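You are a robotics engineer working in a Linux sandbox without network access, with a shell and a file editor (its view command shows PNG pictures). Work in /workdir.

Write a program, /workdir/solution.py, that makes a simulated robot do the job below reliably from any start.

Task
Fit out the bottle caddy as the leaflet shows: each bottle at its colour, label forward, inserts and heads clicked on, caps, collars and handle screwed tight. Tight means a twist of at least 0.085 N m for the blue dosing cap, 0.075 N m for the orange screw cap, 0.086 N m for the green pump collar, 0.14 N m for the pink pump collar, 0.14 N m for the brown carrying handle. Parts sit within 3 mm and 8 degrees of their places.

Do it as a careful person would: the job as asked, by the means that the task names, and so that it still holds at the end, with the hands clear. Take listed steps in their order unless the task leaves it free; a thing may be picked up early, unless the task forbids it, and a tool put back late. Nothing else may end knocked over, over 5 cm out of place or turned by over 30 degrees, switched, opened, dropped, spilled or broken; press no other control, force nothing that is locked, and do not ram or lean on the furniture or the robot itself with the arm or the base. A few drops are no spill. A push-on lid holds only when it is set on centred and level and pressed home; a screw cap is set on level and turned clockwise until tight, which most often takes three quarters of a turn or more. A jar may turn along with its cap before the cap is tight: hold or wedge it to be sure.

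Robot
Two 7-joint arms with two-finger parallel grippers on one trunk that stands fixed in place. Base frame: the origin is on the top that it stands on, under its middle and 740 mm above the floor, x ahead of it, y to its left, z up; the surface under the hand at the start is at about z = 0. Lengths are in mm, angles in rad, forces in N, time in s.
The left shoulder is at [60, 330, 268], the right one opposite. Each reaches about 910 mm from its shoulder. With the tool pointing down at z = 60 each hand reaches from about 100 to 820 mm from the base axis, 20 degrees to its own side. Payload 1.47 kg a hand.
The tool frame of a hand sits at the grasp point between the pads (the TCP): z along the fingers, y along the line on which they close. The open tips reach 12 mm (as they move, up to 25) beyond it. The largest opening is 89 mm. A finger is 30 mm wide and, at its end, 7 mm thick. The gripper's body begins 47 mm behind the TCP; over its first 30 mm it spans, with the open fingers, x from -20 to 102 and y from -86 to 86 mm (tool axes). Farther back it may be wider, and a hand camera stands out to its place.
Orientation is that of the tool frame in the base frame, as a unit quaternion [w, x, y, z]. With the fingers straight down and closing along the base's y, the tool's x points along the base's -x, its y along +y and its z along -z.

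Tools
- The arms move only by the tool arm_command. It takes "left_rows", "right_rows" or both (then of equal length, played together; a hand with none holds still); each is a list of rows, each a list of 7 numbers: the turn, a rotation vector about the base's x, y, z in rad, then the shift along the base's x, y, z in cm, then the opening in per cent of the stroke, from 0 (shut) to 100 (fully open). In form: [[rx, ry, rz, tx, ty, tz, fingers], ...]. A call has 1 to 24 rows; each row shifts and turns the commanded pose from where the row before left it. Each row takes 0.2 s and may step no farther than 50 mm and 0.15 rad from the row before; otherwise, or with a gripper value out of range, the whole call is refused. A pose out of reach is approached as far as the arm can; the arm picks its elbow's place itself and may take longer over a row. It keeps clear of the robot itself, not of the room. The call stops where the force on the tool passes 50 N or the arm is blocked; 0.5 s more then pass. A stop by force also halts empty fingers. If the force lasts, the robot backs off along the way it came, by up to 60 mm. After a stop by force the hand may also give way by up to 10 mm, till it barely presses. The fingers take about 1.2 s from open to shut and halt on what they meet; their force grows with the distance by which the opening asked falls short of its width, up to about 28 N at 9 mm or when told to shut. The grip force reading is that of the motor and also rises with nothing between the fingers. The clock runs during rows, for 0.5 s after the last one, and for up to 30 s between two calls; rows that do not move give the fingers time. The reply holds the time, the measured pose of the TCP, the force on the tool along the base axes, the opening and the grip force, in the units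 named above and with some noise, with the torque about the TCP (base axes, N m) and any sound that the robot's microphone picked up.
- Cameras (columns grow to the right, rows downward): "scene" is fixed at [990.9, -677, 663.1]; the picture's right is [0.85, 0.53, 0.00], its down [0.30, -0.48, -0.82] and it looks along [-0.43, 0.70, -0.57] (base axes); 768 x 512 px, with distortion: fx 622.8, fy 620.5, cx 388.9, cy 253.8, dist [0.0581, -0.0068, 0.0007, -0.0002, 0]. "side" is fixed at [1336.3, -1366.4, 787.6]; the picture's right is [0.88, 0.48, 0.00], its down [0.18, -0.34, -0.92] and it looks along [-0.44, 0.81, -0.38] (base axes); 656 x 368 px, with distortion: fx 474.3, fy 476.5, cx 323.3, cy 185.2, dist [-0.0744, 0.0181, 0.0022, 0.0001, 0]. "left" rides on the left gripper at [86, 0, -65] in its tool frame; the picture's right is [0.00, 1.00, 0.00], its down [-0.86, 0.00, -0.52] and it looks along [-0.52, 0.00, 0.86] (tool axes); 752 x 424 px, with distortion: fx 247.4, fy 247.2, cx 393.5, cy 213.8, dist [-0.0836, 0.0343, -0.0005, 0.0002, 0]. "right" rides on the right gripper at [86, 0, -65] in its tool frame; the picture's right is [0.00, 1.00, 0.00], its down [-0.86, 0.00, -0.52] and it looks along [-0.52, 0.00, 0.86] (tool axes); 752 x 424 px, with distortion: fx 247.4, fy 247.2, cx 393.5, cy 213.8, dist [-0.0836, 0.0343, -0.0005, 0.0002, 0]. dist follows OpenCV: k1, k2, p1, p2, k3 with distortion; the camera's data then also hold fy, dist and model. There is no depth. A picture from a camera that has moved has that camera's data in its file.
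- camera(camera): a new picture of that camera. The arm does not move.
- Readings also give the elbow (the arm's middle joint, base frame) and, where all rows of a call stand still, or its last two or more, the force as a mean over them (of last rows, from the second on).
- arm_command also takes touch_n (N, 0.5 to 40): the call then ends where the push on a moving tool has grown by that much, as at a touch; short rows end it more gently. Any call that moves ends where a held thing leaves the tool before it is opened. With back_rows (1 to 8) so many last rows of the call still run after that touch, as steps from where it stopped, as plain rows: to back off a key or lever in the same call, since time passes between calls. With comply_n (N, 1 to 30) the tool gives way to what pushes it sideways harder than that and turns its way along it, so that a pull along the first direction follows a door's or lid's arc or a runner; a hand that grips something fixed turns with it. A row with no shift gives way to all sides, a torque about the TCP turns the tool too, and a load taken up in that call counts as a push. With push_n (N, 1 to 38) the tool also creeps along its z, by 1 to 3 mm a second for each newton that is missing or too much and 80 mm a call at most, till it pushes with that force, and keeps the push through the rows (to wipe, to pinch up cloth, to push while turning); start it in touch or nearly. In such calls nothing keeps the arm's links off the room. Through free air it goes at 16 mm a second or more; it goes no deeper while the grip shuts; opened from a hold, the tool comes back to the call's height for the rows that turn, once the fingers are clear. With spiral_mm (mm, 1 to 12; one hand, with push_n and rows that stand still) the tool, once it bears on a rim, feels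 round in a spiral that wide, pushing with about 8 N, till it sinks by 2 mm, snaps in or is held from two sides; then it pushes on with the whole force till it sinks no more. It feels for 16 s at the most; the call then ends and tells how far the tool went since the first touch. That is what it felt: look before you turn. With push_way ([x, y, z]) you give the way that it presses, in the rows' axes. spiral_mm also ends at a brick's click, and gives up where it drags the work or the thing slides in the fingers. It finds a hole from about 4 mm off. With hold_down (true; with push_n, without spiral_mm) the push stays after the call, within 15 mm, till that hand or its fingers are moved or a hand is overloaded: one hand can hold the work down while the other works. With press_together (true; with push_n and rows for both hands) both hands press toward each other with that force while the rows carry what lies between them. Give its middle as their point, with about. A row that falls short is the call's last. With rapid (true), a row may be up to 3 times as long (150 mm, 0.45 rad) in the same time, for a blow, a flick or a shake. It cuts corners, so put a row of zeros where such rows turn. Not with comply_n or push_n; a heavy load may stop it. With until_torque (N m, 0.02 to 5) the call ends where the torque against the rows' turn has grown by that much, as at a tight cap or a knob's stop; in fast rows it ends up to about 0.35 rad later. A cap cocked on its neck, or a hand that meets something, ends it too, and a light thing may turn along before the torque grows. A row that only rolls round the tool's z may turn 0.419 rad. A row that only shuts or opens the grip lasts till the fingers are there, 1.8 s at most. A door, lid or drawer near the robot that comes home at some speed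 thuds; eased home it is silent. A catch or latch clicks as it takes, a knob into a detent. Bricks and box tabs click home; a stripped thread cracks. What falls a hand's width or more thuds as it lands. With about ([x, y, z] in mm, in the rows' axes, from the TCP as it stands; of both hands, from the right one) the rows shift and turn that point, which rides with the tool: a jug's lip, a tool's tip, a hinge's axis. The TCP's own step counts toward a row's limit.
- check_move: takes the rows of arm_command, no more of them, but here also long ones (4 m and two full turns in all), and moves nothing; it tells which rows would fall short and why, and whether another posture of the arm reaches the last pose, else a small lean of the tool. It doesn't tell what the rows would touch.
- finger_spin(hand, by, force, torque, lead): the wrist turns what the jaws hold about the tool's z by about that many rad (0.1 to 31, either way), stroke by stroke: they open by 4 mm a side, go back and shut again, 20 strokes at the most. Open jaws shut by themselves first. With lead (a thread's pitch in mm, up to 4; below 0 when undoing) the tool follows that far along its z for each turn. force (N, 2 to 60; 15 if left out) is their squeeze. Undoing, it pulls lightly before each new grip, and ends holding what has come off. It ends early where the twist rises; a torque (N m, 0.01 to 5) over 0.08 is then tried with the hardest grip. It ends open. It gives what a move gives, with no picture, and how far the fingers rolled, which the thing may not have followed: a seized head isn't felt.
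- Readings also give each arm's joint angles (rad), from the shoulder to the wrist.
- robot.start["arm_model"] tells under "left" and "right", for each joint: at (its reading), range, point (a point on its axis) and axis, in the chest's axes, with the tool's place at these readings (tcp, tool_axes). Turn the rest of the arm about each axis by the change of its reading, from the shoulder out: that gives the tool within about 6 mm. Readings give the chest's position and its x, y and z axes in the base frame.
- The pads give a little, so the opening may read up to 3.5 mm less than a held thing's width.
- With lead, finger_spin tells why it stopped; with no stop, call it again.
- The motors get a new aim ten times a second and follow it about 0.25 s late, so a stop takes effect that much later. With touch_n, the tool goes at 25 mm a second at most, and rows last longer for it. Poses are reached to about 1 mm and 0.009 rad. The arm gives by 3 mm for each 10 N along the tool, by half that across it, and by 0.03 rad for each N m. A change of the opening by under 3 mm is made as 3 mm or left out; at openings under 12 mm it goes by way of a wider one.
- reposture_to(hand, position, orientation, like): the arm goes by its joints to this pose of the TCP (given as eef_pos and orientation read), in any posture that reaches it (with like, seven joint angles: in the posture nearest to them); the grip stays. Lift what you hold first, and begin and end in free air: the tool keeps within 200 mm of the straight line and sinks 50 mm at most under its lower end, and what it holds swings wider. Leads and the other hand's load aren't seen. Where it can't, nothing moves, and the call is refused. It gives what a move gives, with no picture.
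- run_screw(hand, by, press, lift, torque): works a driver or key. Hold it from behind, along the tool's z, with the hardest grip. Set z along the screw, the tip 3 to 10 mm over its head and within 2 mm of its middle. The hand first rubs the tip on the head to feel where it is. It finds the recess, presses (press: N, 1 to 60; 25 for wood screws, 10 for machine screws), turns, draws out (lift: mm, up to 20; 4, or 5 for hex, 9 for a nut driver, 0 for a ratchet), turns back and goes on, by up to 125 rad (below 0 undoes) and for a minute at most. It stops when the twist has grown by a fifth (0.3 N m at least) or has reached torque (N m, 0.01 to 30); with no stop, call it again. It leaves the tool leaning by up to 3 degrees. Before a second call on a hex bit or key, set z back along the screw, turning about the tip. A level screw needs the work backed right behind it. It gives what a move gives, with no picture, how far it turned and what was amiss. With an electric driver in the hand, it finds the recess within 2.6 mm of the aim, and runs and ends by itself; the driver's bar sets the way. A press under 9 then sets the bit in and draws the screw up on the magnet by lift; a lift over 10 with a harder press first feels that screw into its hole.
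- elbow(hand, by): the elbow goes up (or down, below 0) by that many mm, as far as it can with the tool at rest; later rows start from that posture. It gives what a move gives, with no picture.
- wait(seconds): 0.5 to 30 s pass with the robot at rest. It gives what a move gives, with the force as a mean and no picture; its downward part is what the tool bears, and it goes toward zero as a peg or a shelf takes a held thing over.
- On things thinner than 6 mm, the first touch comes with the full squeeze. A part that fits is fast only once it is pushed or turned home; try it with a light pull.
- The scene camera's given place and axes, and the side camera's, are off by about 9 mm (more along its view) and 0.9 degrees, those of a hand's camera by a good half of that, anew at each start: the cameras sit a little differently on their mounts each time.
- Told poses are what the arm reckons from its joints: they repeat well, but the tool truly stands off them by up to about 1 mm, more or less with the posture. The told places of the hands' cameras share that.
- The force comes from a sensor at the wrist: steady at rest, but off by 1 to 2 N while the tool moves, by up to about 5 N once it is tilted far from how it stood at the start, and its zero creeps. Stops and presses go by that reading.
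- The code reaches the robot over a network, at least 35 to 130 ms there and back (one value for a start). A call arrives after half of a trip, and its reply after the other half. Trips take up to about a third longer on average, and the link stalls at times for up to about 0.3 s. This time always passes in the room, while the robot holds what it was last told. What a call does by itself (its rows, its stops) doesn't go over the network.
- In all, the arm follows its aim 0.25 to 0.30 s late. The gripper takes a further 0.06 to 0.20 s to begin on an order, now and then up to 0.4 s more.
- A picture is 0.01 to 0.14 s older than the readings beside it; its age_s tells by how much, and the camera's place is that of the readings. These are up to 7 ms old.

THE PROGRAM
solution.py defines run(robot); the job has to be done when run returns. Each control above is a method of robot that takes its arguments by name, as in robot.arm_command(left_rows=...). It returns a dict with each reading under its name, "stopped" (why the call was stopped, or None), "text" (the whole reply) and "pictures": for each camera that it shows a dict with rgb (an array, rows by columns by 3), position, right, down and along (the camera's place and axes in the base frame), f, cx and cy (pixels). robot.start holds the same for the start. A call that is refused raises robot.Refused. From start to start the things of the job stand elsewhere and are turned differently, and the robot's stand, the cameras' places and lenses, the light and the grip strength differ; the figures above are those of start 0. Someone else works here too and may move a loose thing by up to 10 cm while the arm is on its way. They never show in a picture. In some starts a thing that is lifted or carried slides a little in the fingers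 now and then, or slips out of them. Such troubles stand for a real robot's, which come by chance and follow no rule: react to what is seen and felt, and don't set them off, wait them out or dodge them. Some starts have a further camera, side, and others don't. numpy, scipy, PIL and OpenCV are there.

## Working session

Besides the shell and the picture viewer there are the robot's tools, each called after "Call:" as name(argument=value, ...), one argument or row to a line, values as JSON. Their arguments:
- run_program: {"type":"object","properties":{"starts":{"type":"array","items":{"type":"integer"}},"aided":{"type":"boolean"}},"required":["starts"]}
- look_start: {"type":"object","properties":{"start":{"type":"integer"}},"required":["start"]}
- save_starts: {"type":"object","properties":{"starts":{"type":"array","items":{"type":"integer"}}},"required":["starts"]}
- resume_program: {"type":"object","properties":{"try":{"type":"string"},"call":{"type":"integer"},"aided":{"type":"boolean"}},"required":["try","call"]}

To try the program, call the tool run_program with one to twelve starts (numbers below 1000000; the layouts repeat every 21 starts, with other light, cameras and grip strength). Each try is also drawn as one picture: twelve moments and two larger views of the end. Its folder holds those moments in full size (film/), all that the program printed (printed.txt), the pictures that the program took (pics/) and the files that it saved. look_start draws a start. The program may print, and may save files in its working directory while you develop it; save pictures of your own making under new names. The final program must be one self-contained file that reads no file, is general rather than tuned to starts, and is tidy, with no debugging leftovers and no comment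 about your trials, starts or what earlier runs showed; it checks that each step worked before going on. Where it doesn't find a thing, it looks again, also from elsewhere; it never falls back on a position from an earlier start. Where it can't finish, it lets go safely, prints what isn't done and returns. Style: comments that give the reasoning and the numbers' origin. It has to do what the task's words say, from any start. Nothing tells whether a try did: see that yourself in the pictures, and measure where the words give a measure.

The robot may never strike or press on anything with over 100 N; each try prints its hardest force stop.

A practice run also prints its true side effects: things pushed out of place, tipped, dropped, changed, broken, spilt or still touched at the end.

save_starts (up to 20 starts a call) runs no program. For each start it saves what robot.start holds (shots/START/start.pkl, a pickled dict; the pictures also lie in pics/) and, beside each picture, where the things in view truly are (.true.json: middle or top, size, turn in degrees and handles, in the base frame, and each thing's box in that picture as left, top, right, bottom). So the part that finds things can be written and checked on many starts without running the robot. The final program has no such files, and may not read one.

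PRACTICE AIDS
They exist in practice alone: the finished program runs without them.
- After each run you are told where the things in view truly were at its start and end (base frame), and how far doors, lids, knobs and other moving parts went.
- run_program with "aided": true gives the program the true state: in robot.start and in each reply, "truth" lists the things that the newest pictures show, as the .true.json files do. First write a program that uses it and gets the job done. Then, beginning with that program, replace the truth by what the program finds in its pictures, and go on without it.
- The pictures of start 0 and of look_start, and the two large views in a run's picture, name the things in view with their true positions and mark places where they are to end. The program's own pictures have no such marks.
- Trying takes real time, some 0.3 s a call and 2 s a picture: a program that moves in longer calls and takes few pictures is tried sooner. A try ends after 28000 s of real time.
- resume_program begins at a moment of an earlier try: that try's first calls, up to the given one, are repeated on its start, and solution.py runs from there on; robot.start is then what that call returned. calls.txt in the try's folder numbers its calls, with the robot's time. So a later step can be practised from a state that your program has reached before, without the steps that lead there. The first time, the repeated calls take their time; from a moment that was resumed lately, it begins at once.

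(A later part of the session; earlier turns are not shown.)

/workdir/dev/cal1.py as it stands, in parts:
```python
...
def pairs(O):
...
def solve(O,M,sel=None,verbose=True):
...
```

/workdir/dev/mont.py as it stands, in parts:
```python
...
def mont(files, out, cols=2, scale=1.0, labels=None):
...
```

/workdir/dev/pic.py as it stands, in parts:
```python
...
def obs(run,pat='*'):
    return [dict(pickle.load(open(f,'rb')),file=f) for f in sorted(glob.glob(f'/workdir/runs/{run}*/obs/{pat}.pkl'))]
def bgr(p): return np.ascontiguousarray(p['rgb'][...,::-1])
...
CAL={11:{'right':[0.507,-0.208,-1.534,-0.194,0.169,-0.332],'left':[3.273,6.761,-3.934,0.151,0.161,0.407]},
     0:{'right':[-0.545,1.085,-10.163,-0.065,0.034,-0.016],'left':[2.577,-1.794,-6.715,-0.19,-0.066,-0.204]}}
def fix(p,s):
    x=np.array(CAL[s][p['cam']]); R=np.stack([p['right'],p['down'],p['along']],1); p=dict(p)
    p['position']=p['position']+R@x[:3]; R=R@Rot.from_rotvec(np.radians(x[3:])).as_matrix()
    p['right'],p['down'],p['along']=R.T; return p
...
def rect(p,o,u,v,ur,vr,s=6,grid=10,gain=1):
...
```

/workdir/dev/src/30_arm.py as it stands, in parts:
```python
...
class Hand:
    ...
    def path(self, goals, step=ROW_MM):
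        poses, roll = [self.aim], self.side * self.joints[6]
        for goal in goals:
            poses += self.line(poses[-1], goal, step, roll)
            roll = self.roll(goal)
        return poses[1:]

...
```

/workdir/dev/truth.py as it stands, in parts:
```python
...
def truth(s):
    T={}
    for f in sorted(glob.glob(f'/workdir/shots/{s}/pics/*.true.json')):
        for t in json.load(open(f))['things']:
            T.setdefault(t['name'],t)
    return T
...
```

```bash
cd /workdir; cat dev/src/00_geometry.py dev/src/30_arm.py; cat dev/exp/hooks.py dev/exp/survey1.py dev/build.py
```

```text
"""Fit out the bottle caddy: bottles, inserts, caps, pumps, collars, heads, handle.

Lengths are in mm, angles in rad, forces in N. Everything is found with the two hand cameras by
fitting solid models of the parts to the pictures; each part is looked at again just before it is
gripped, in the fingers, and after it is fitted.
"""
import itertools
import math

import cv2
import numpy as np
from scipy import ndimage
from scipy.optimize import least_squares
from scipy.spatial import ConvexHull, cKDTree
from scipy.spatial.transform import Rotation

# ---------------------------------------------------------------------------------------------
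# Geometry
# ---------------------------------------------------------------------------------------------

PI = math.pi
X, Y, Z = np.eye(3)


class Trouble(Exception):
    """A step did not work out; the caller may look again and try anew."""


def turn(rotvec):
    return Rotation.from_rotvec(np.array(rotvec, float)).as_matrix()


def rotvec(matrix):
    return Rotation.from_matrix(matrix).as_rotvec()


def wrap(angle):
    return (angle + PI) % (2 * PI) - PI


def norm(vector):
    return float(np.linalg.norm(vector))


def unit(vector):
    return np.asarray(vector, float) / max(norm(vector), 1e-9)


def flat(vector):
    return np.array([vector[0], vector[1], 0.0])


def heading(vector):
    return math.atan2(vector[1], vector[0])


def toward(angle):
    return np.array([math.cos(angle), math.sin(angle), 0.0])


def angle_between(a, b):
    return math.atan2(norm(np.cross(a, b)), float(np.dot(a, b)))


def swing(a, b):
    """The shortest rotation that takes direction a to direction b."""
    axis = np.cross(a, b)
    if norm(axis) < 1e-9:
        axis = np.cross(a, X if abs(a[0]) < 0.9 else Y)
    return turn(unit(axis) * angle_between(a, b))


def smoothstep(value, low, high):
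    return np.clip((value - low) / (high - low), 0.0, 1.0)


class Pose:
    """A rigid placement: rotation R (its columns are the axes) and position p."""

    def __init__(self, R=None, p=(0, 0, 0)):
        self.R = np.eye(3) if R is None else np.asarray(R, float)
        self.p = np.array(p, float)

    def __matmul__(self, other):
        return Pose(self.R @ other.R, self.R @ other.p + self.p)

    def __call__(self, points):
        return np.asarray(points, float) @ self.R.T + self.p

    def inverse(self):
        return Pose(self.R.T, -self.R.T @ self.p)

    def shifted(self, by):
        return Pose(self.R, self.p + by)

    def turned(self, by, about=None):
        about = self.p if about is None else about
        return Pose(turn(by) @ self.R, turn(by) @ (self.p - about) + about)

    @property
    def axis(self):
        return self.R[:, 2]

    @property
    def tilt(self):
        return angle_between(self.axis, Z)


def pointing_down(camera_heading):
    """Tool axes with the fingers straight down and the camera (tool x) on that side."""
    x = toward(camera_heading)
    return np.column_stack([x, np.cross(-Z, x), -Z])


def tool_axes(fingers, camera_side):
    """Tool axes from the direction of the fingers and, roughly, the side of the camera."""
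    z = unit(fingers)
    y = unit(np.cross(z, camera_side))
    return np.column_stack([np.cross(y, z), y, z])
# ---------------------------------------------------------------------------------------------
# Arms
# ---------------------------------------------------------------------------------------------

STROKE = 88.7            # the opening that reads at 100 per cent
ROW_MM, ROW_RAD = 45.0, 0.14    # just under what a row may step
ROLL_ROOM = 2.75         # joint 7 ends at 3.05; the rest is kept for the elbow's own choice
# The camera's told place and axes (right, down, along) in the tool frame.
NOMINAL_MOUNT = Pose(np.column_stack([Y, unit([-0.856, 0, -0.517]), unit([-0.517, 0, 0.856])]),
                     [86.3, 0, -65.0])


def tip_reach(opening):
    """How far the tips stand beyond the TCP: they swing on 55 mm links, from 12 to 25 mm."""
    return math.sqrt(55.0 ** 2 - (opening / 2 - 8.9) ** 2) - 30.0


class Link:
    """Passes calls to the robot and keeps the newest readings."""

    def __init__(self, robot):
        self.robot = robot
        self.readings = dict(robot.start)

    def call(self, name, **arguments):
        try:
            reply = getattr(self.robot, name)(**arguments)
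        except self.robot.Refused as refusal:
            raise Trouble(f"{name} was refused: {refusal}") from refusal
        self.readings.update(reply)
        return reply


class Kinematics:
    """One arm's joints as told in arm_model, to judge reach and to place the wrist."""

    def __init__(self, start, name):
        model = start["arm_model"][name]
        chest = Pose(np.array(start["chest axes"]).T, start["chest position"])
        self.at = np.array(model["at"])
        self.limits = np.array(model["range"])
        self.points = chest(model["point"])
        self.axes = np.array(model["axis"]) @ chest.R.T
        self.axes /= np.linalg.norm(self.axes, axis=1, keepdims=True)
        self.tool = chest @ Pose(turn(rotvec(np.array(model["tool_axes"]).T)), model["tcp"])

    def forward(self, joints):
        """The tool's pose, and each joint's point and axis."""
        turns = turn(self.axes * (joints - self.at)[:, None])
        chain, points, axes = Pose(), [], []
        for point, axis, R in zip(self.points, self.axes, turns):
            points.append(chain.R @ point + chain.p)
            axes.append(chain.R @ axis)
            chain = chain @ Pose(R, point - R @ point)
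        return chain @ self.tool, np.array(points), np.array(axes)

    def solve(self, goal, joints):
        """Joints near the given ones that reach the goal, elbow kept up; None if there are none."""
        joints = np.array(joints, float)
        for _ in range(25):
            tool, points, axes = self.forward(joints)
            error = np.r_[(goal.p - tool.p) / 300, rotvec(goal.R @ tool.R.T)]
            if norm(error) < 2e-3:
                inside = (joints > self.limits[:, 0] + 0.1) & (joints < self.limits[:, 1] - 0.1)
                return joints if inside.all() else None
            jacobian = np.vstack([np.cross(axes, tool.p - points).T / 300, axes.T])
            inverse = jacobian.T @ np.linalg.inv(jacobian @ jacobian.T + 1e-3 * np.eye(6))
            drift = np.zeros(7)
            drift[2] = -0.2 * joints[2]
            step = inverse @ error + (drift - inverse @ (jacobian @ drift)) * min(1.0, 10 * norm(error))
            joints += step * min(1.0, 0.4 / max(np.abs(step).max(), 1e-9))
        return None


class Hand:
    """One arm with its gripper and camera."""

    def __init__(self, link, name):
        self.link, self.name = link, name
        self.side = 1 if name == "left" else -1
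        self.arm = Kinematics(link.robot.start, name)
        self.shoulder = self.arm.points[0]
        self.mount = NOMINAL_MOUNT     # until it is calibrated
        self.balance = np.ones(3)      # the camera's white balance
        self.offset = Pose()           # pose by the camera's data less pose as read
        self.asked = STROKE            # opening last asked for
        self.load, self.hold = None, None    # the part in the fingers, and its pose in the tool frame
        self.note_offset(link.robot.start["pictures"][name])
        self.aim = self.pose           # the commanded pose, which rows go on from

    # Readings

    def reading(self, what):
        return np.array(self.link.readings[f"{self.name}_{what}"], float)

    @property
    def read_pose(self):
        w, x, y, z = self.reading("orientation")
        return Pose(Rotation.from_quat([x, y, z, w]).as_matrix(), self.reading("eef_pos"))

    @property
    def pose(self):
        read = self.read_pose
        return Pose(self.offset.R @ read.R, read.p + self.offset.p)

    @property
    def opening(self):
        return float(self.reading("opening"))

    @property
    def force(self):
        return self.reading("force")

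    @property
    def joints(self):
        return self.reading("joint angles")

    def note_offset(self, picture):
        """Readings and camera data differ by a steady half millimetre; the camera's frame is used."""
        axes = np.column_stack([picture["right"], picture["down"], picture["along"]])
        tool = Pose(turn(rotvec(axes)), picture["position"]) @ NOMINAL_MOUNT.inverse()
        read = self.read_pose
        self.offset = Pose(tool.R @ read.R.T, tool.p - read.p)
        return tool

    def look(self):
        picture = self.link.call("camera", camera=self.name)["pictures"][self.name]
        return View(picture, self, self.note_offset(picture))

    # Paths

    def roll(self, pose):
        """The camera's side, measured from straight away from the shoulder: about joint 7's angle."""
        upright = swing(pose.axis, -Z) @ pose.R
        return wrap(heading(upright[:, 0]) - heading(pose.p - self.shoulder))

    def line(self, start, goal, step=ROW_MM, start_roll=None):
        """Poses from start to goal, rolling the way that stays within the wrist's range."""
        first = self.roll(start)
        if start_roll is not None:
            first = start_roll + wrap(first - start_roll)
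        last = self.roll(goal)
        if abs(wrap(last - first)) < 0.3:
            last = first + wrap(last - first)
        leans = [rotvec(swing(-Z, pose.axis)) for pose in (start, goal)]
        count = max(1, math.ceil(norm(goal.p - start.p) / step),
                    math.ceil(angle_between(start.R[:, 0], goal.R[:, 0]) / ROW_RAD))
        while True:
            poses = []
            for share in np.arange(1, count + 1) / count:
                p = start.p + share * (goal.p - start.p)
                side = first + share * (last - first) + heading(p - self.shoulder)
                poses.append(Pose(turn(leans[0] + share * (leans[1] - leans[0])) @ pointing_down(side), p))
            worst = max(norm(rotvec(b.R @ a.R.T)) for a, b in zip([start] + poses, poses))
            if worst <= ROW_RAD + 1e-6:
                return poses
            count = max(count + 1, math.ceil(count * worst / ROW_RAD))

    def path(self, goals, step=ROW_MM):
        poses, roll = [self.aim], self.side * self.joints[6]
        for goal in goals:
            poses += self.line(poses[-1], goal, step, roll)
            roll = self.roll(goal)
        return poses[1:]

    # Motion

    def play(self, poses, **options):
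        """Runs through the poses, one a row. Returns why the arm stopped early, or None."""
        for first in range(0, len(poses), 24):
            batch = poses[first:first + 24]
            rows = [[*rotvec(b.R @ a.R.T), *((b.p - a.p) / 10), min(100.0, self.asked / STROKE * 100)]
                    for a, b in zip([self.aim] + batch, batch)]
            reply = self.link.call("arm_command", **options,
                                   **{f"{self.name}_rows": [[float(v) for v in row] for row in rows]})
            self.aim = batch[-1]
            problem = reply["stopped"] or ("out of reach" if "out of reach" in reply["text"] else None)
            if problem:
                self.aim = self.pose
                return problem
        return None

    def move(self, *goals, step=ROW_MM):
        """A move through free air; it is trouble if anything stops it."""
        problem = self.play(self.path(goals, step))
        if problem:
            raise Trouble(f"{self.name} arm stopped: {problem}")
        # The tool sticks within half a millimetre of its aim, either way, so averaging the
        # readings finds the aim again after a stop has left it uncertain.
        pose = self.pose
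        self.aim = self.aim.turned(0.25 * rotvec(pose.R @ self.aim.R.T)).shifted(0.25 * (pose.p - self.aim.p))

    def grip(self, opening):
        self.asked = float(np.clip(opening, 0.0, STROKE))
        self.play([self.aim])
# ---- development hooks ----
import os, pickle, time
np.set_printoptions(precision=2,suppress=True,linewidth=220)
os.makedirs('obs',exist_ok=True)
class View:
    n=0
    def __init__(s,picture,hand,tool):
        View.n+=1
        p=dict(picture); p['cam']=hand.name; p['st']={k:v for k,v in hand.link.readings.items() if k not in('pictures','arm_model')}
        pickle.dump(p,open('obs/%03d_%s_survey.pkl'%(View.n,hand.name),'wb'))
def survey_poses(hand):
    out=[]
    for centre,rolls in (((450,hand.side*320,235),(-2.4,-0.8,0.8,2.4)),((460,hand.side*70,235),(2.4,0.8,-0.8,-2.4))):
        centre=np.array(centre,float)
        for k,r in enumerate(rolls):
            side=toward(heading(centre-hand.shoulder)+hand.side*r)
            lean=0.3 if k%2 else -0.2
            out.append(Pose(tool_axes(-Z+side*math.tan(lean),side),centre+side*(90 if lean>0 else 40)))
    return out
def run(robot):
    link=Link(robot); L,R=Hand(link,'left'),Hand(link,'right')
    def park(h): h.move(Pose(pointing_down(h.side*-2.0),[380,h.side*420,260]))
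    park(L)
    for h in (R,L):
        for g in survey_poses(h):
            q=h.joints
            for p in h.path([g]):
                q=h.arm.solve(p,q) if q is not None else None
            h.move(g); h.look(); print(h.name,h.pose.p-g.p,h.joints,None if q is None else q-h.joints,'%.2f'%h.roll(g))
        park(h)
"""build.py [experiment]: dev/src/*.py -> dev/lib.py and solution.py"""
import sys, glob
src=''.join(open(f).read().rstrip('\n')+'\n\n\n' for f in sorted(glob.glob('/workdir/dev/src/*.py'))).rstrip('\n')+'\n'
open('/workdir/dev/lib.py','w').write(src)
for extra in sys.argv[1:]: src+='\n\n'+open(extra).read()
open('/workdir/solution.py','w').write(src)
compile(src,'solution.py','exec')
```

```bash
cd /workdir; cat dev/pic.py dev/truth.py dev/mont.py dev/cal1.py
```

```text
import json, cv2, numpy as np
def load(path):
    path=path.replace('.png','')
    p=json.load(open(path+'.json'))
    for k in ('position','right','down','along','dist'): p[k]=np.array(p[k],float)
    p['rgb']=cv2.imread(path+'.png')[...,::-1].copy()
    return p
def proj(p,P):
    d=np.atleast_2d(P)-p['position']
    x=d@p['right']/(d@p['along']); y=d@p['down']/(d@p['along'])
    k1,k2,p1,p2,k3=p['dist']; r2=x*x+y*y; g=1+k1*r2+k2*r2*r2+k3*r2**3
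    xd=x*g+2*p1*x*y+p2*(r2+2*x*x); yd=y*g+p1*(r2+2*y*y)+2*p2*x*y
    return np.stack([p['f']*xd+p['cx'],p['fy']*yd+p['cy']],1)
def rays(p,uv):
    K=np.array([[p['f'],0,p['cx']],[0,p['fy'],p['cy']],[0,0,1]])
    n=cv2.undistortPointsIter(np.array(uv,float).reshape(-1,1,2),K,p['dist'],None,None,(3,50,1e-8)).reshape(-1,2)
    d=n[:,:1]*p['right']+n[:,1:]*p['down']+p['along']
    return d/np.linalg.norm(d,axis=1,keepdims=True)
def tri(obs):
    A=np.zeros((3,3)); b=np.zeros(3)
    for p,uv in obs:
        d=rays(p,[uv])[0]; M=np.eye(3)-np.outer(d,d); A+=M; b+=M@p['position']
    return np.linalg.solve(A,b)
def onz(p,uv,z):
    d=rays(p,uv); return p['position']+d*((z-p['position'][2])/d[:,2])[:,None]
import pickle, glob
def obs(run,pat='*'):
    return [dict(pickle.load(open(f,'rb')),file=f) for f in sorted(glob.glob(f'/workdir/runs/{run}*/obs/{pat}.pkl'))]
def bgr(p): return np.ascontiguousarray(p['rgb'][...,::-1])
def zoom(p,box,s):
    l,t,r,b=box; return cv2.resize(bgr(p)[t:b,l:r],None,fx=s,fy=s,interpolation=cv2.INTER_CUBIC)
from scipy.spatial.transform import Rotation as Rot
CAL={11:{'right':[0.507,-0.208,-1.534,-0.194,0.169,-0.332],'left':[3.273,6.761,-3.934,0.151,0.161,0.407]},
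     0:{'right':[-0.545,1.085,-10.163,-0.065,0.034,-0.016],'left':[2.577,-1.794,-6.715,-0.19,-0.066,-0.204]}}
def fix(p,s):
    x=np.array(CAL[s][p['cam']]); R=np.stack([p['right'],p['down'],p['along']],1); p=dict(p)
    p['position']=p['position']+R@x[:3]; R=R@Rot.from_rotvec(np.radians(x[3:])).as_matrix()
    p['right'],p['down'],p['along']=R.T; return p
def toolpose(p,h):
    q=p['st'][h+'_orientation']; return np.array(p['st'][h+'_eef_pos']),Rot.from_quat([*q[1:],q[0]]).as_matrix()
def rect(p,o,u,v,ur,vr,s=6,grid=10,gain=1):
    U,V=np.meshgrid(np.arange(ur[0]*s,ur[1]*s)/s,np.arange(vr[0]*s,vr[1]*s)/s)
    uv=proj(p,np.array(o)+U.reshape(-1,1)*u+V.reshape(-1,1)*v).astype(np.float32)
    im=cv2.remap(bgr(p),uv[:,0].reshape(U.shape),uv[:,1].reshape(U.shape),cv2.INTER_CUBIC)
    im=np.clip(255*(im/255.)**(1/gain),0,255).astype(np.uint8)
    ov=im.copy()
    for a in range(int(np.ceil(ur[0]/grid))*grid,ur[1],grid):
        x=int((a-ur[0])*s); cv2.line(ov,(x,0),(x,9999),(0,255,255),1); cv2.putText(im,str(a),(x+1,28),0,0.35,(0,0,255),1); cv2.putText(ov,str(a),(x+1,28),0,0.35,(0,0,255),1)
    for a in range(int(np.ceil(vr[0]/grid))*grid,vr[1],grid):
        y=int((a-vr[0])*s); cv2.line(ov,(0,y),(9999,y),(0,255,255),1); cv2.putText(im,str(a),(1,y-1),0,0.35,(0,0,255),1); cv2.putText(ov,str(a),(1,y-1),0,0.35,(0,0,255),1)
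    return cv2.addWeighted(im,0.7,ov,0.3,0)
import json,glob,pickle
def truth(s):
    T={}
    for f in sorted(glob.glob(f'/workdir/shots/{s}/pics/*.true.json')):
        for t in json.load(open(f))['things']:
            T.setdefault(t['name'],t)
    return T
def start(s): return pickle.load(open(f'/workdir/shots/{s}/start.pkl','rb'))
import sys, cv2, numpy as np
def mont(files, out, cols=2, scale=1.0, labels=None):
    ims=[cv2.imread(f) if isinstance(f,str) else f for f in files]
    h=max(i.shape[0] for i in ims); w=max(i.shape[1] for i in ims)
    rows=(len(ims)+cols-1)//cols
    M=np.zeros((rows*h,cols*w,3),np.uint8)
    for k,i in enumerate(ims):
        r,c=divmod(k,cols); M[r*h:r*h+i.shape[0],c*w:c*w+i.shape[1]]=i
        t=labels[k] if labels else (files[k] if isinstance(files[k],str) else '')
        cv2.putText(M,str(t)[-40:],(c*w+4,r*h+14),cv2.FONT_HERSHEY_SIMPLEX,0.5,(0,255,255),1)
    if scale!=1: M=cv2.resize(M,None,fx=scale,fy=scale,interpolation=cv2.INTER_AREA if scale<1 else cv2.INTER_CUBIC)
    cv2.imwrite(out,M)
if __name__=='__main__':
    mont(sys.argv[4:],sys.argv[1],int(sys.argv[2]),float(sys.argv[3]))
import sys; sys.path.insert(0,'/workdir/dev')
from pic import *
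from scipy.spatial.transform import Rotation as Rot
from scipy.optimize import least_squares
import time
np.set_printoptions(precision=3,suppress=True,linewidth=200)
def tool(p):
    h=p['cam']; q=p['st'][h+'_orientation']; return np.array(p['st'][h+'_eef_pos']),Rot.from_quat([*q[1:],q[0]]).as_matrix()
def camR(p): 
    M=np.stack([p['right'],p['down'],p['along']],1); U,_,V=np.linalg.svd(M); return U@V
def feats(p):
    g=cv2.cvtColor(p['rgb'],cv2.COLOR_RGB2GRAY)
    g=cv2.createCLAHE(2.0,(4,4)).apply(g)
    k,d=cv2.SIFT_create(1500,contrastThreshold=0.02,enable_precise_upscale=True).detectAndCompute(g,None)
    uv=np.array([a.pt for a in k]); 
    K=np.array([[p['f'],0,p['cx']],[0,p['fy'],p['cy']],[0,0,1]])
    n=cv2.undistortPointsIter(uv.reshape(-1,1,2),K,p['dist'],None,None,(3,50,1e-8)).reshape(-1,2)
    n=np.c_[n,np.ones(len(n))]
    return uv,n/np.linalg.norm(n,axis=1,keepdims=True),d
def pairs(O):
    F=[feats(p) for p in O]; out=[]
    bf=cv2.BFMatcher()
    for i in range(len(O)):
        for j in range(i):
            m=bf.knnMatch(F[i][2],F[j][2],k=2)
            m=[a for a,b in m if a.distance<0.75*b.distance]
            for a in m: out.append((i,j,*F[i][1][a.queryIdx],*F[j][1][a.trainIdx],*F[i][0][a.queryIdx],*F[j][0][a.trainIdx]))
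    return np.array(out)
def solve(O,M,sel=None,verbose=True):
    if sel is not None: M=M[np.isin(M[:,0],sel)&np.isin(M[:,1],sel)]
    C=np.array([p['position'] for p in O]); R=np.array([camR(p) for p in O])
    def res(x,M,full=False):
        i=M[:,0].astype(int); j=M[:,1].astype(int)
        dR=Rot.from_rotvec(x[3:6]/200).as_matrix()
        Cc=C+R@x[:3]; Rc=R@dR
        a=np.einsum('nij,nj->ni',Rc[i],M[:,2:5]); b=np.einsum('nij,nj->ni',Rc[j],M[:,5:8])
        t=Cc[j]-Cc[i]; n=np.cross(a,b); e=(t*n).sum(1)
        r=e/np.sqrt((np.cross(t,a)**2).sum(1)+(np.cross(t,b)**2).sum(1))*247
        if full:
            s=(np.cross(t,b)*n).sum(1)/(n*n).sum(1); return r,s,Cc[i]+a*s[:,None]
        return r
    x=np.zeros(6); r,s,P=res(x,M,True)
    ok=(abs(r)<12)&(s>130)&(s<900)&(np.linalg.norm(M[:,8:10]-M[:,10:12],axis=1)>5)
    M=M[ok]
    for sc in (3,1,0.4):
        o=least_squares(lambda x:np.r_[res(x,M),x*0.02],x,loss='cauchy',f_scale=sc); x=o.x
    r=res(x,M)
    cov=np.linalg.inv(o.jac.T@o.jac)*0.3**2
    if verbose: print(len(M),'med',np.median(abs(r)).round(3),x[:3],np.degrees(x[3:]/200),'sd',np.sqrt(np.diag(cov)))
    return x
if __name__=='__main__':
  for h in ('right','left'):
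    O=obs(sys.argv[1],f'*{h}_roll')+obs(sys.argv[1],f'*{h}_mv')
    for p in O[:3]:
        t,R=tool(p); print(R.T@(p['position']-t),(R.T@camR(p)).ravel())
    t=time.time(); M=pairs(O); print(time.time()-t)
    solve(O,M)
    solve(O,M,[0,1,2,3,4,5,6]); solve(O,M,[0,2,4,6,7,8,9,10,11]); solve(O,M,[3,7,8,9,10,11,12,13,14,15]); solve(O,M,[1,3,5,12,15]); solve(O,M,[0,2,4,6,13,14])
```

```bash
cd /workdir; python -c "
import sys; sys.path.insert(0,'dev')
from pic import *; from mont import mont
O=obs('008_start12')
mont([bgr(p) for p in O],'/tmp/a.png',4,0.66,[p['file'][-22:] for p in O])
"; cat shots/12/pics/000_scene.true.json | head -c 2500
```

```text
{"time_s": 0.0, "things": [{"name": "wooden bottle caddy", "centre": [421.0, -63.0, 33.0], "size": [310.0, 70.0, 50.0], "yaw": 92.0, "tilt": 0, "foot_top_z": [8.0, 58.0], "box": [347, 205, 509, 312]}, {"name": "blue bottle", "centre": [490.0, -437.0, 58.0], "size": [44.0, 44.0, 100.0], "yaw": 135.0, "tilt": 0, "foot_top_z": [8.0, 108.0], "box": [245, 151, 270, 204]}, {"name": "green bottle", "centre": [502.0, -276.0, 58.0], "size": [44.0, 44.0, 100.0], "yaw": 92.0, "tilt": 0, "foot_top_z": [8.0, 108.0], "box": [292, 184, 323, 240]}, {"name": "orange bottle", "centre": [504.0, -361.0, 58.0], "size": [44.0, 44.0, 100.0], "yaw": 92.0, "tilt": 0, "foot_top_z": [8.0, 108.0], "box": [262, 167, 293, 222]}, {"name": "pink bottle", "centre": [402.0, -262.0, 58.0], "size": [44.0, 44.0, 100.0], "yaw": 60.0, "tilt": 0, "foot_top_z": [8.0, 108.0], "box": [339, 167, 365, 222]}, {"name": "thin spray pump", "centre": [390.0, 151.0, 71.0], "size": [22.0, 22.0, 110.0], "yaw": 92.0, "tilt": 0, "foot_top_z": [16.0, 126.0], "box": [537, 253, 552, 270]}, {"name": "thick foam pump", "centre": [472.0, 225.0, 20.0], "size": [34.0, 34.0, 110.0],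 "yaw": 87.0, "tilt": 83, "foot_top_z": [-6.0, 46.0], "box": [524, 340, 569, 377]}, {"name": "pale blue pour spout", "centre": [660.0, 4.0, 15.0], "size": [30.0, 30.0, 21.0], "yaw": -105.0, "tilt": 69, "foot_top_z": [-9.0, 38.0], "box": [342, 338, 361, 358]}, {"name": "blue dosing cap", "centre": [594.0, -345.0, 24.0], "size": [37.0, 37.0, 31.0], "yaw": 92.0, "tilt": 0, "foot_top_z": [8.0, 39.0], "box": [235, 218, 257, 243]}, {"name": "pale orange dropper plug", "centre": [516.0, -35.0, 17.0], "size": [25.0, 25.0, 18.0], "yaw": 11.0, "tilt": 0, "foot_top_z": [8.0, 26.0], "box": [390, 284, 404, 297]}, {"name": "orange screw cap", "centre": [537.0, -138.0, 22.0], "size": [32.0, 32.0, 28.0], "yaw": -154.0, "tilt": 0, "foot_top_z": [8.0, 36.0], "box": [336, 255, 355, 279]}, {"name": "green pump collar", "centre": [554.0, 138.0, 17.0], "size": [29.0, 29.0, 18.0], "yaw": 155.0, "tilt": 0, "foot_top_z": [8.0, 26.0], "box": [455, 346, 476, 368]}, {"name": "green spray head", "centre": [635.0, 283.0, 17.0], "size": [16.0, 19.0, 18.0], "yaw": 54.0, "tilt": 0, "foot_top_z": [8.0, 26.0], "box": [509, 441, 525, 460]}, {"name": "pink pump collar", "centre": [495.0, 154.0, 17.0], "size": [41.0, 41.0, 18.0], "yaw": 92.0, "tilt": 0, "foot_top_z": [8.0, 26.0], "box": [484, 328, 513, 356]}, {"name": "pink foam head", "centre": [466.0, 348.0, 12.0], "size": [26
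```

View /tmp/a.png

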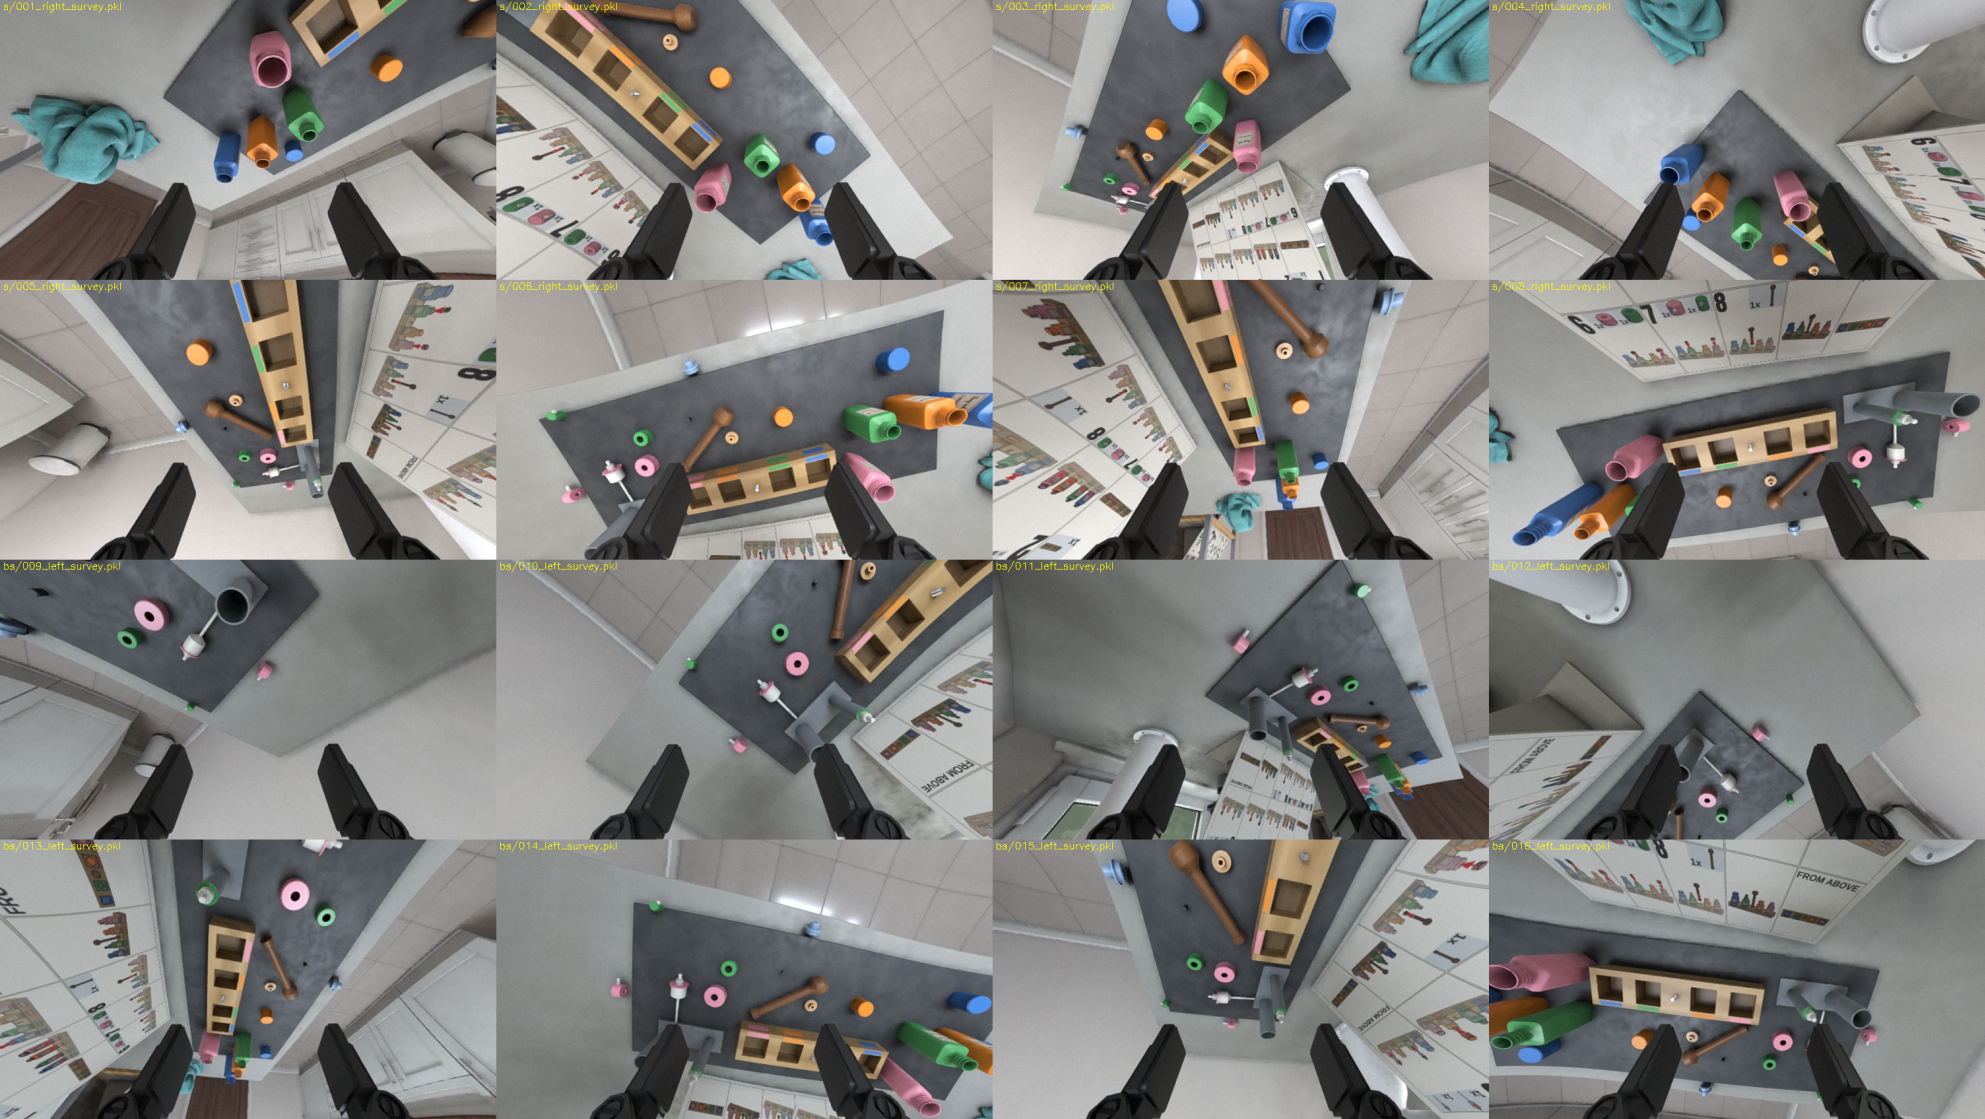

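View /workdir/start0/pics/000_scene.png

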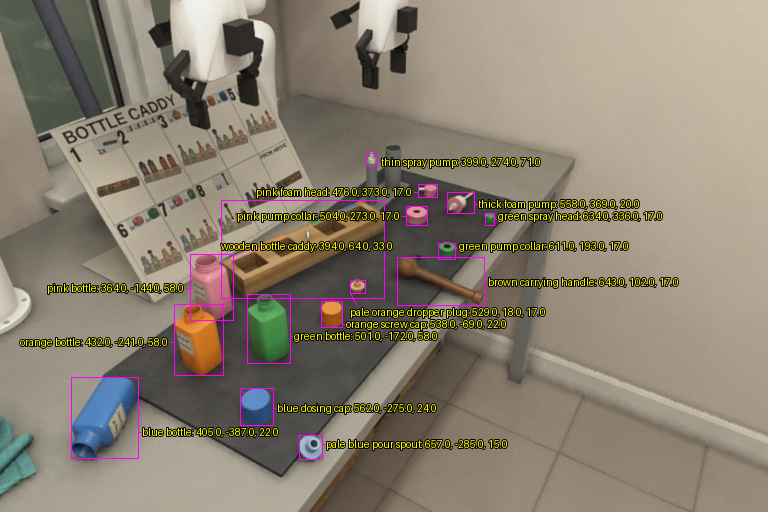

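```bash
cd /workdir; cat > /tmp/c.py <<'E'
import sys; sys.path.insert(0,'/workdir/dev')
from cal1 import *
import json
out={}
for s in (12,14,15,29):
    out[s]={}
    for h in ('right','left'):
        O=obs(f'008_start{s}',f'*{h}_survey'); t=time.time(); M=pairs(O); x=solve(O,M); print(s,h,time.time()-t)
        out[s][h]=[round(float(v),3) for v in np.r_[x[:3],np.degrees(x[3:]/200)]]
print(out)
E
python /tmp/c.py; python -c "
import sys; sys.path.insert(0,'dev')
from truth import *
for k,t in truth(12).items(): print(k,{a:b for a,b in t.items() if a not in ('name','box')})
"
```

```text
669 med 0.269 [-1.039 -2.06   8.509] [0.152 0.265 0.082] sd [0.158 0.193 0.164 0.085 0.087 0.081]
12 right 1.3140254020690918
570 med 0.355 [ 2.715 -4.321  1.516] [-0.04   0.602  0.066] sd [0.19  0.206 0.186 0.103 0.106 0.078]
12 left 1.2066473960876465
592 med 0.384 [0.427 1.924 1.657] [-0.022  0.02  -0.216] sd [0.201 0.208 0.195 0.097 0.118 0.1  ]
14 right 1.293431043624878
603 med 0.266 [ 0.98  -0.916 -5.915] [-0.231  0.388  0.085] sd [0.161 0.199 0.164 0.084 0.083 0.075]
14 left 0.9247076511383057
489 med 0.386 [ 4.971  2.908 -7.04 ] [-0.126 -0.061 -0.012] sd [0.202 0.253 0.182 0.142 0.106 0.117]
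15 right 1.2555782794952393
532 med 0.361 [-8.422 -5.139  3.078] [-0.113 -0.252  0.058] sd [0.165 0.255 0.177 0.123 0.085 0.075]
15 left 1.239630937576294
634 med 0.338 [ -2.502  -6.657 -10.898] [-0.173 -0.339 -0.155] sd [0.178 0.234 0.2   0.101 0.094 0.095]
29 right 1.2215509414672852
697 med 0.3 [-3.683 -2.998  1.721] [-0.517 -0.213  0.113] sd [0.15  0.185 0.156 0.075 0.077 0.065]
29 left 0.9620010852813721
{12: {'right': [-1.039, -2.06, 8.509, 0.152, 0.265, 0.082], 'left': [2.715, -4.321, 1.516, -0.04, 0.602, 0.066]}, 14: {'right': [0.427, 1.924, 1.657, -0.022, 0.02, -0.216], 'left': [0.98, -0.916, -5.915, -0.231, 0.388, 0.085]}, 15: {'right': [4.971, 2.908, -7.04, -0.126, -0.061, -0.012], 'left': [-8.422, -5.139, 3.078, -0.113, -0.252, 0.058]}, 29: {'right': [-2.502, -6.657, -10.898, -0.173, -0.339, -0.155], 'left': [-3.683, -2.998, 1.721, -0.517, -0.213, 0.113]}}
wooden bottle caddy {'centre': [421.0, -63.0, 33.0], 'size': [310.0, 70.0, 50.0], 'yaw': 92.0, 'tilt': 0, 'foot_top_z': [8.0, 58.0]}
blue bottle {'centre': [490.0, -437.0, 58.0], 'size': [44.0, 44.0, 100.0], 'yaw': 135.0, 'tilt': 0, 'foot_top_z': [8.0, 108.0]}
green bottle {'centre': [502.0, -276.0, 58.0], 'size': [44.0, 44.0, 100.0], 'yaw': 92.0, 'tilt': 0, 'foot_top_z': [8.0, 108.0]}
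orange bottle {'centre': [504.0, -361.0, 58.0], 'size': [44.0, 44.0, 100.0], 'yaw': 92.0, 'tilt': 0, 'foot_top_z': [8.0, 108.0]}
pink bottle {'centre': [402.0, -262.0, 58.0], 'size': [44.0, 44.0, 100.0], 'yaw': 60.0, 'tilt': 0, 'foot_top_z': [8.0, 108.0]}
thin spray pump {'centre': [390.0, 151.0, 71.0], 'size': [22.0, 22.0, 110.0], 'yaw': 92.0, 'tilt': 0, 'foot_top_z': [16.0, 126.0]}
thick foam pump {'centre': [472.0, 225.0, 20.0], 'size': [34.0, 34.0, 110.0], 'yaw': 87.0, 'tilt': 83, 'foot_top_z': [-6.0, 46.0]}
pale blue pour spout {'centre': [660.0, 4.0, 15.0], 'size': [30.0, 30.0, 21.0], 'yaw': -105.0, 'tilt': 69, 'foot_top_z': [-9.0, 38.0]}
blue dosing cap {'centre': [594.0, -345.0, 24.0], 'size': [37.0, 37.0, 31.0], 'yaw': 92.0, 'tilt': 0, 'foot_top_z': [8.0, 39.0]}
pale orange dropper plug {'centre': [516.0, -35.0, 17.0], 'size': [25.0, 25.0, 18.0], 'yaw': 11.0, 'tilt': 0, 'foot_top_z': [8.0, 26.0]}
orange screw cap {'centre': [537.0, -138.0, 22.0], 'size': [32.0, 32.0, 28.0], 'yaw': -154.0, 'tilt': 0, 'foot_top_z': [8.0, 36.0]}
green pump collar {'centre': [554.0, 138.0, 17.0], 'size': [29.0, 29.0, 18.0], 'yaw': 155.0, 'tilt': 0, 'foot_top_z': [8.0, 26.0]}
green spray head {'centre': [635.0, 283.0, 17.0], 'size': [16.0, 19.0, 18.0], 'yaw': 54.0, 'tilt': 0, 'foot_top_z': [8.0, 26.0]}
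pink pump collar {'centre': [495.0, 154.0, 17.0], 'size': [41.0, 41.0, 18.0], 'yaw': 92.0, 'tilt': 0, 'foot_top_z': [8.0, 26.0]}
pink foam head {'centre': [466.0, 348.0, 12.0], 'size': [26.0, 38.0, 18.0], 'yaw': -175.0, 'tilt': 90, 'foot_top_z': [-3.0, 28.0]}
brown carrying handle {'centre': [522.0, 15.0, 22.0], 'size': [34.0, 34.0, 152.0], 'yaw': -156.0, 'tilt': 88, 'foot_top_z': [0.0, 45.0]}
```

```bash
cd /workdir; cat >> dev/pic.py <<'E'
CAL.update({12: {'right': [-1.039, -2.06, 8.509, 0.152, 0.265, 0.082], 'left': [2.715, -4.321, 1.516, -0.04, 0.602, 0.066]}, 14: {'right': [0.427, 1.924, 1.657, -0.022, 0.02, -0.216], 'left': [0.98, -0.916, -5.915, -0.231, 0.388, 0.085]}, 15: {'right': [4.971, 2.908, -7.04, -0.126, -0.061, -0.012], 'left': [-8.422, -5.139, 3.078, -0.113, -0.252, 0.058]}, 29: {'right': [-2.502, -6.657, -10.898, -0.173, -0.339, -0.155], 'left': [-3.683, -2.998, 1.721, -0.517, -0.213, 0.113]}})
E
python -c "
import sys; sys.path.insert(0,'dev')
from pic import *; from mont import mont
O=[fix(p,12) for p in obs('008_start12')]
a=np.radians(92); u=np.array([np.cos(a),np.sin(a),0]); v=np.array([np.sin(a),-np.cos(a),0])
ims=[rect(O[k],[421,-63,58],u,v,(-165,165),(-45,45),s=6) for k in (1,4,7,15)]
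mont(ims,'/tmp/a.png',1,1,['']*4)
"
```

```text
(no output)
```

View /tmp/a.png

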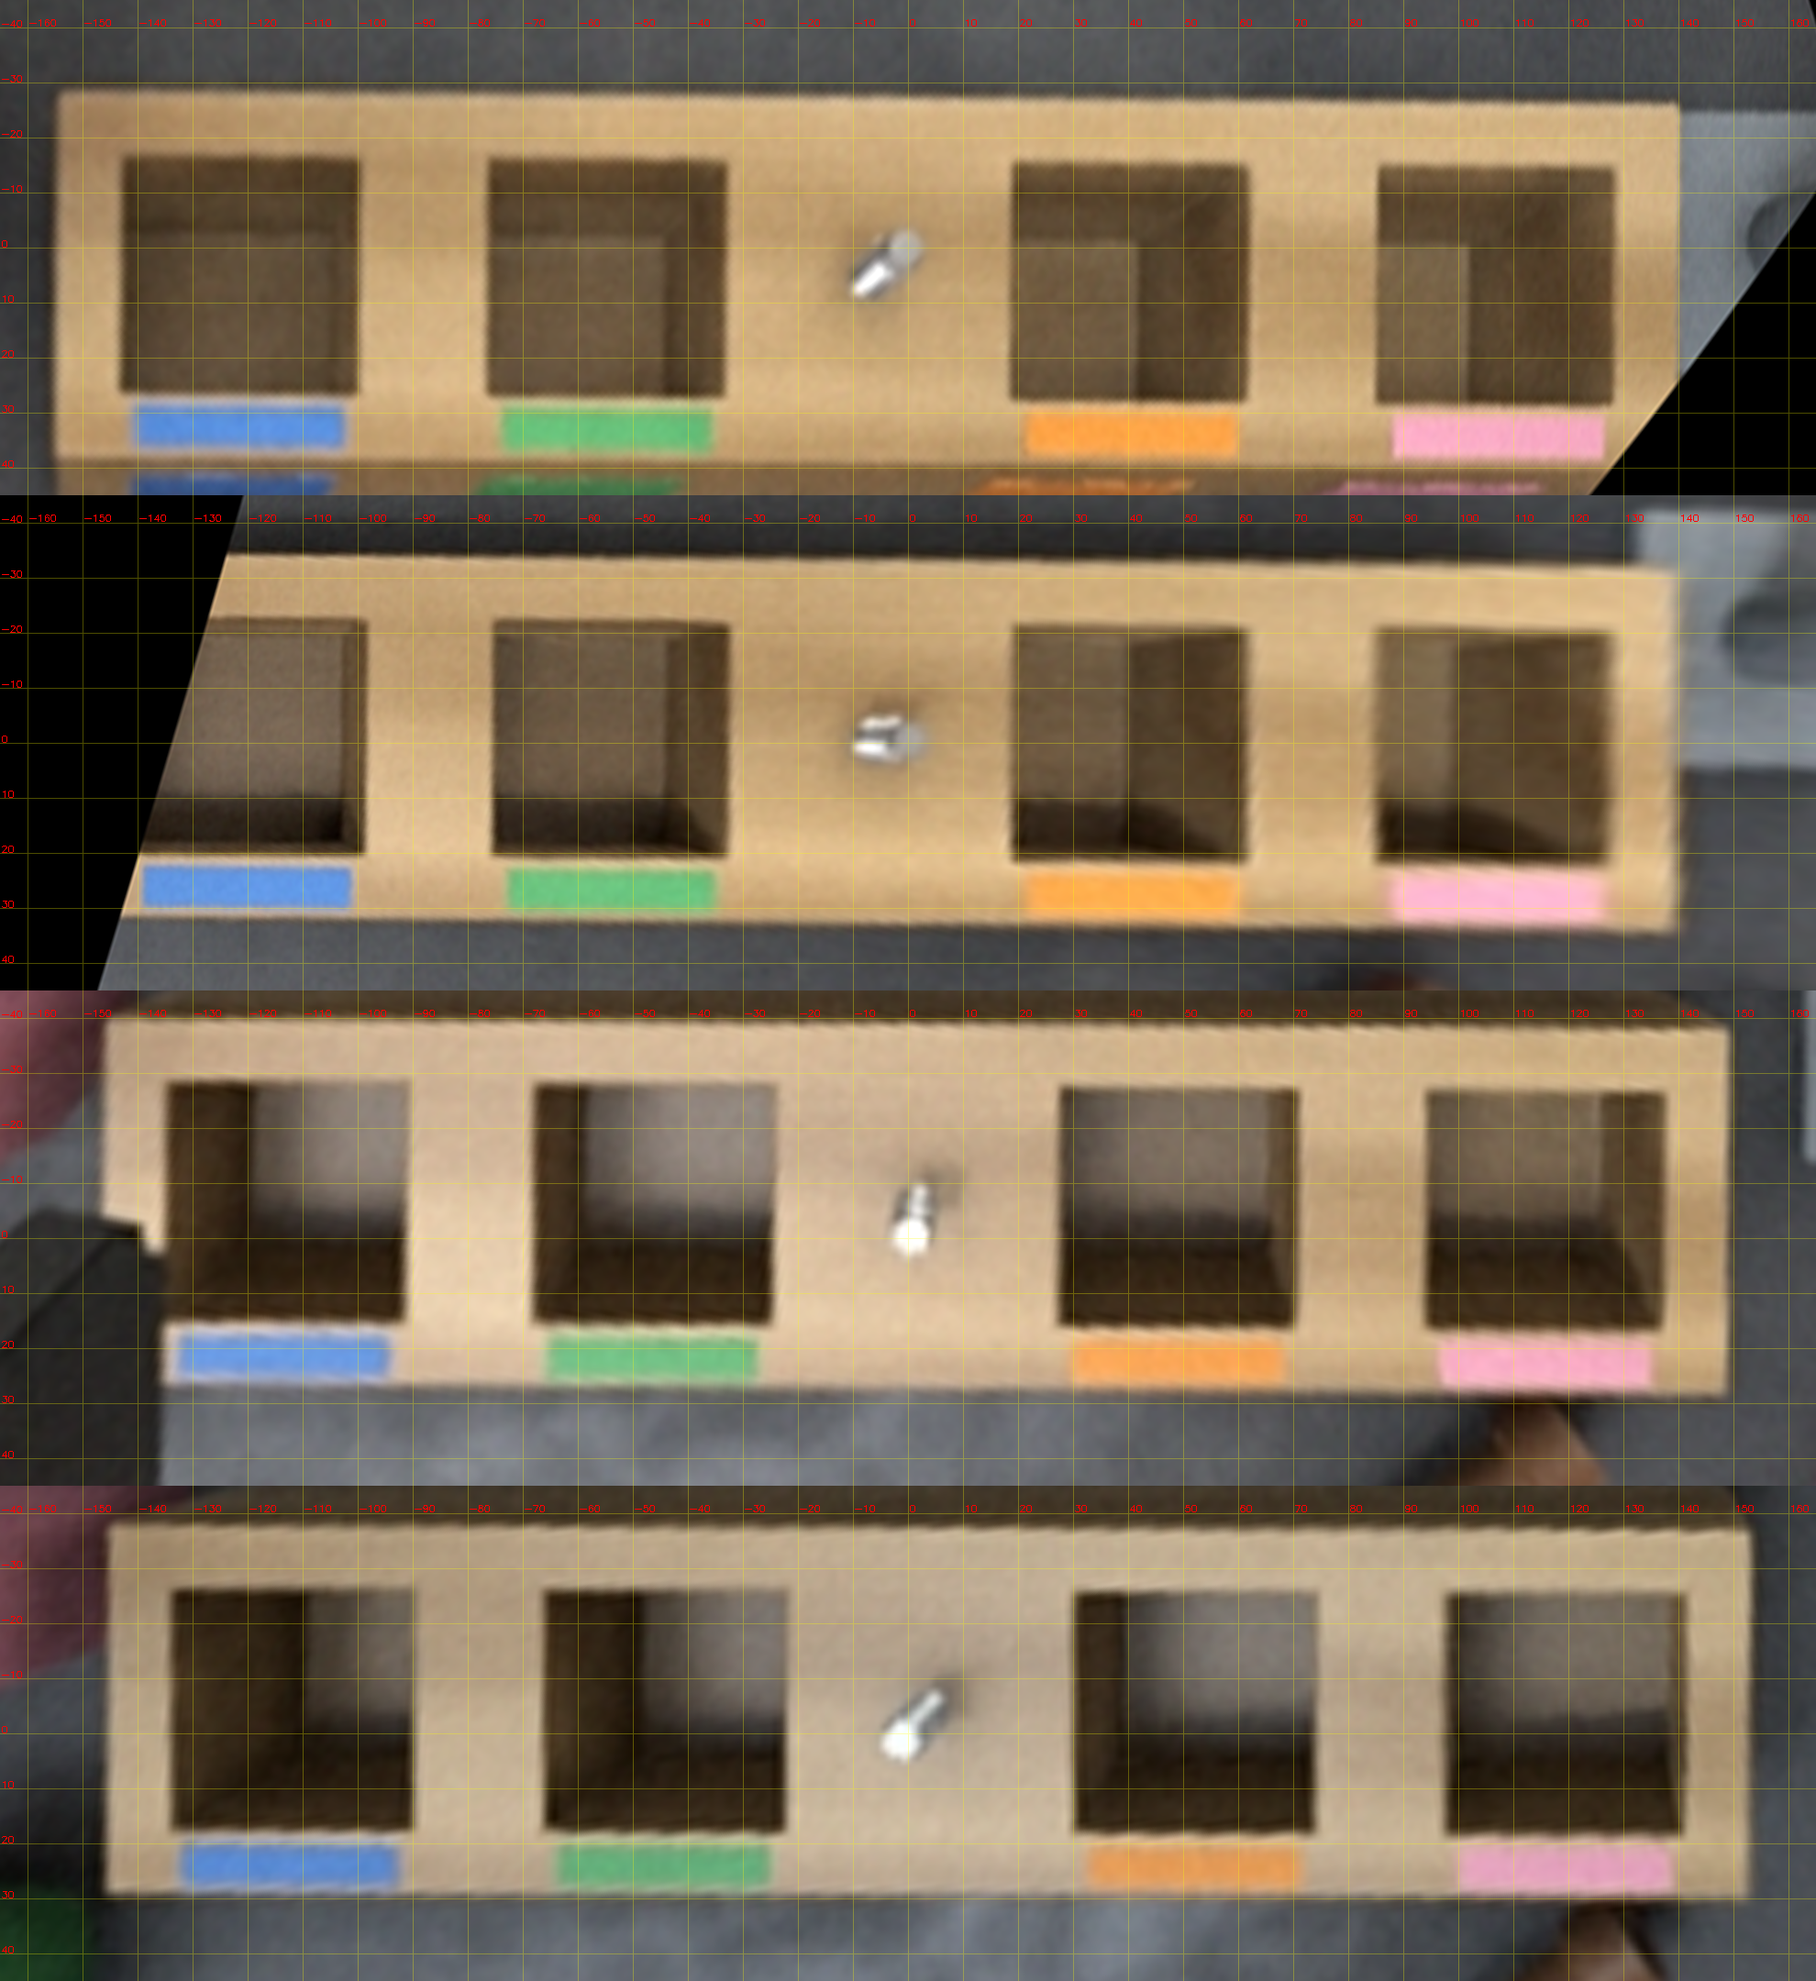

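```bash
cd /workdir; python -c "
import sys; sys.path.insert(0,'dev')
from pic import *; from mont import mont
O=[fix(p,12) for p in obs('008_start12')]
a=np.radians(92.4); u=np.array([np.cos(a),np.sin(a),0]); v=np.array([np.sin(a),-np.cos(a),0])
ims=[rect(O[k],[421,-63,44],u,v,(-165,165),(-45,45),s=5) for k in (1,7,15)]
ims+=[rect(O[k],np.array([421,-63,0])+35*v,u,np.array([0,0,-1.]),(-165,165),(-65,0),s=5) for k in (5,13)]
mont(ims,'/tmp/a.png',1,1,['']*5)
"
```

```text
(no output)
```

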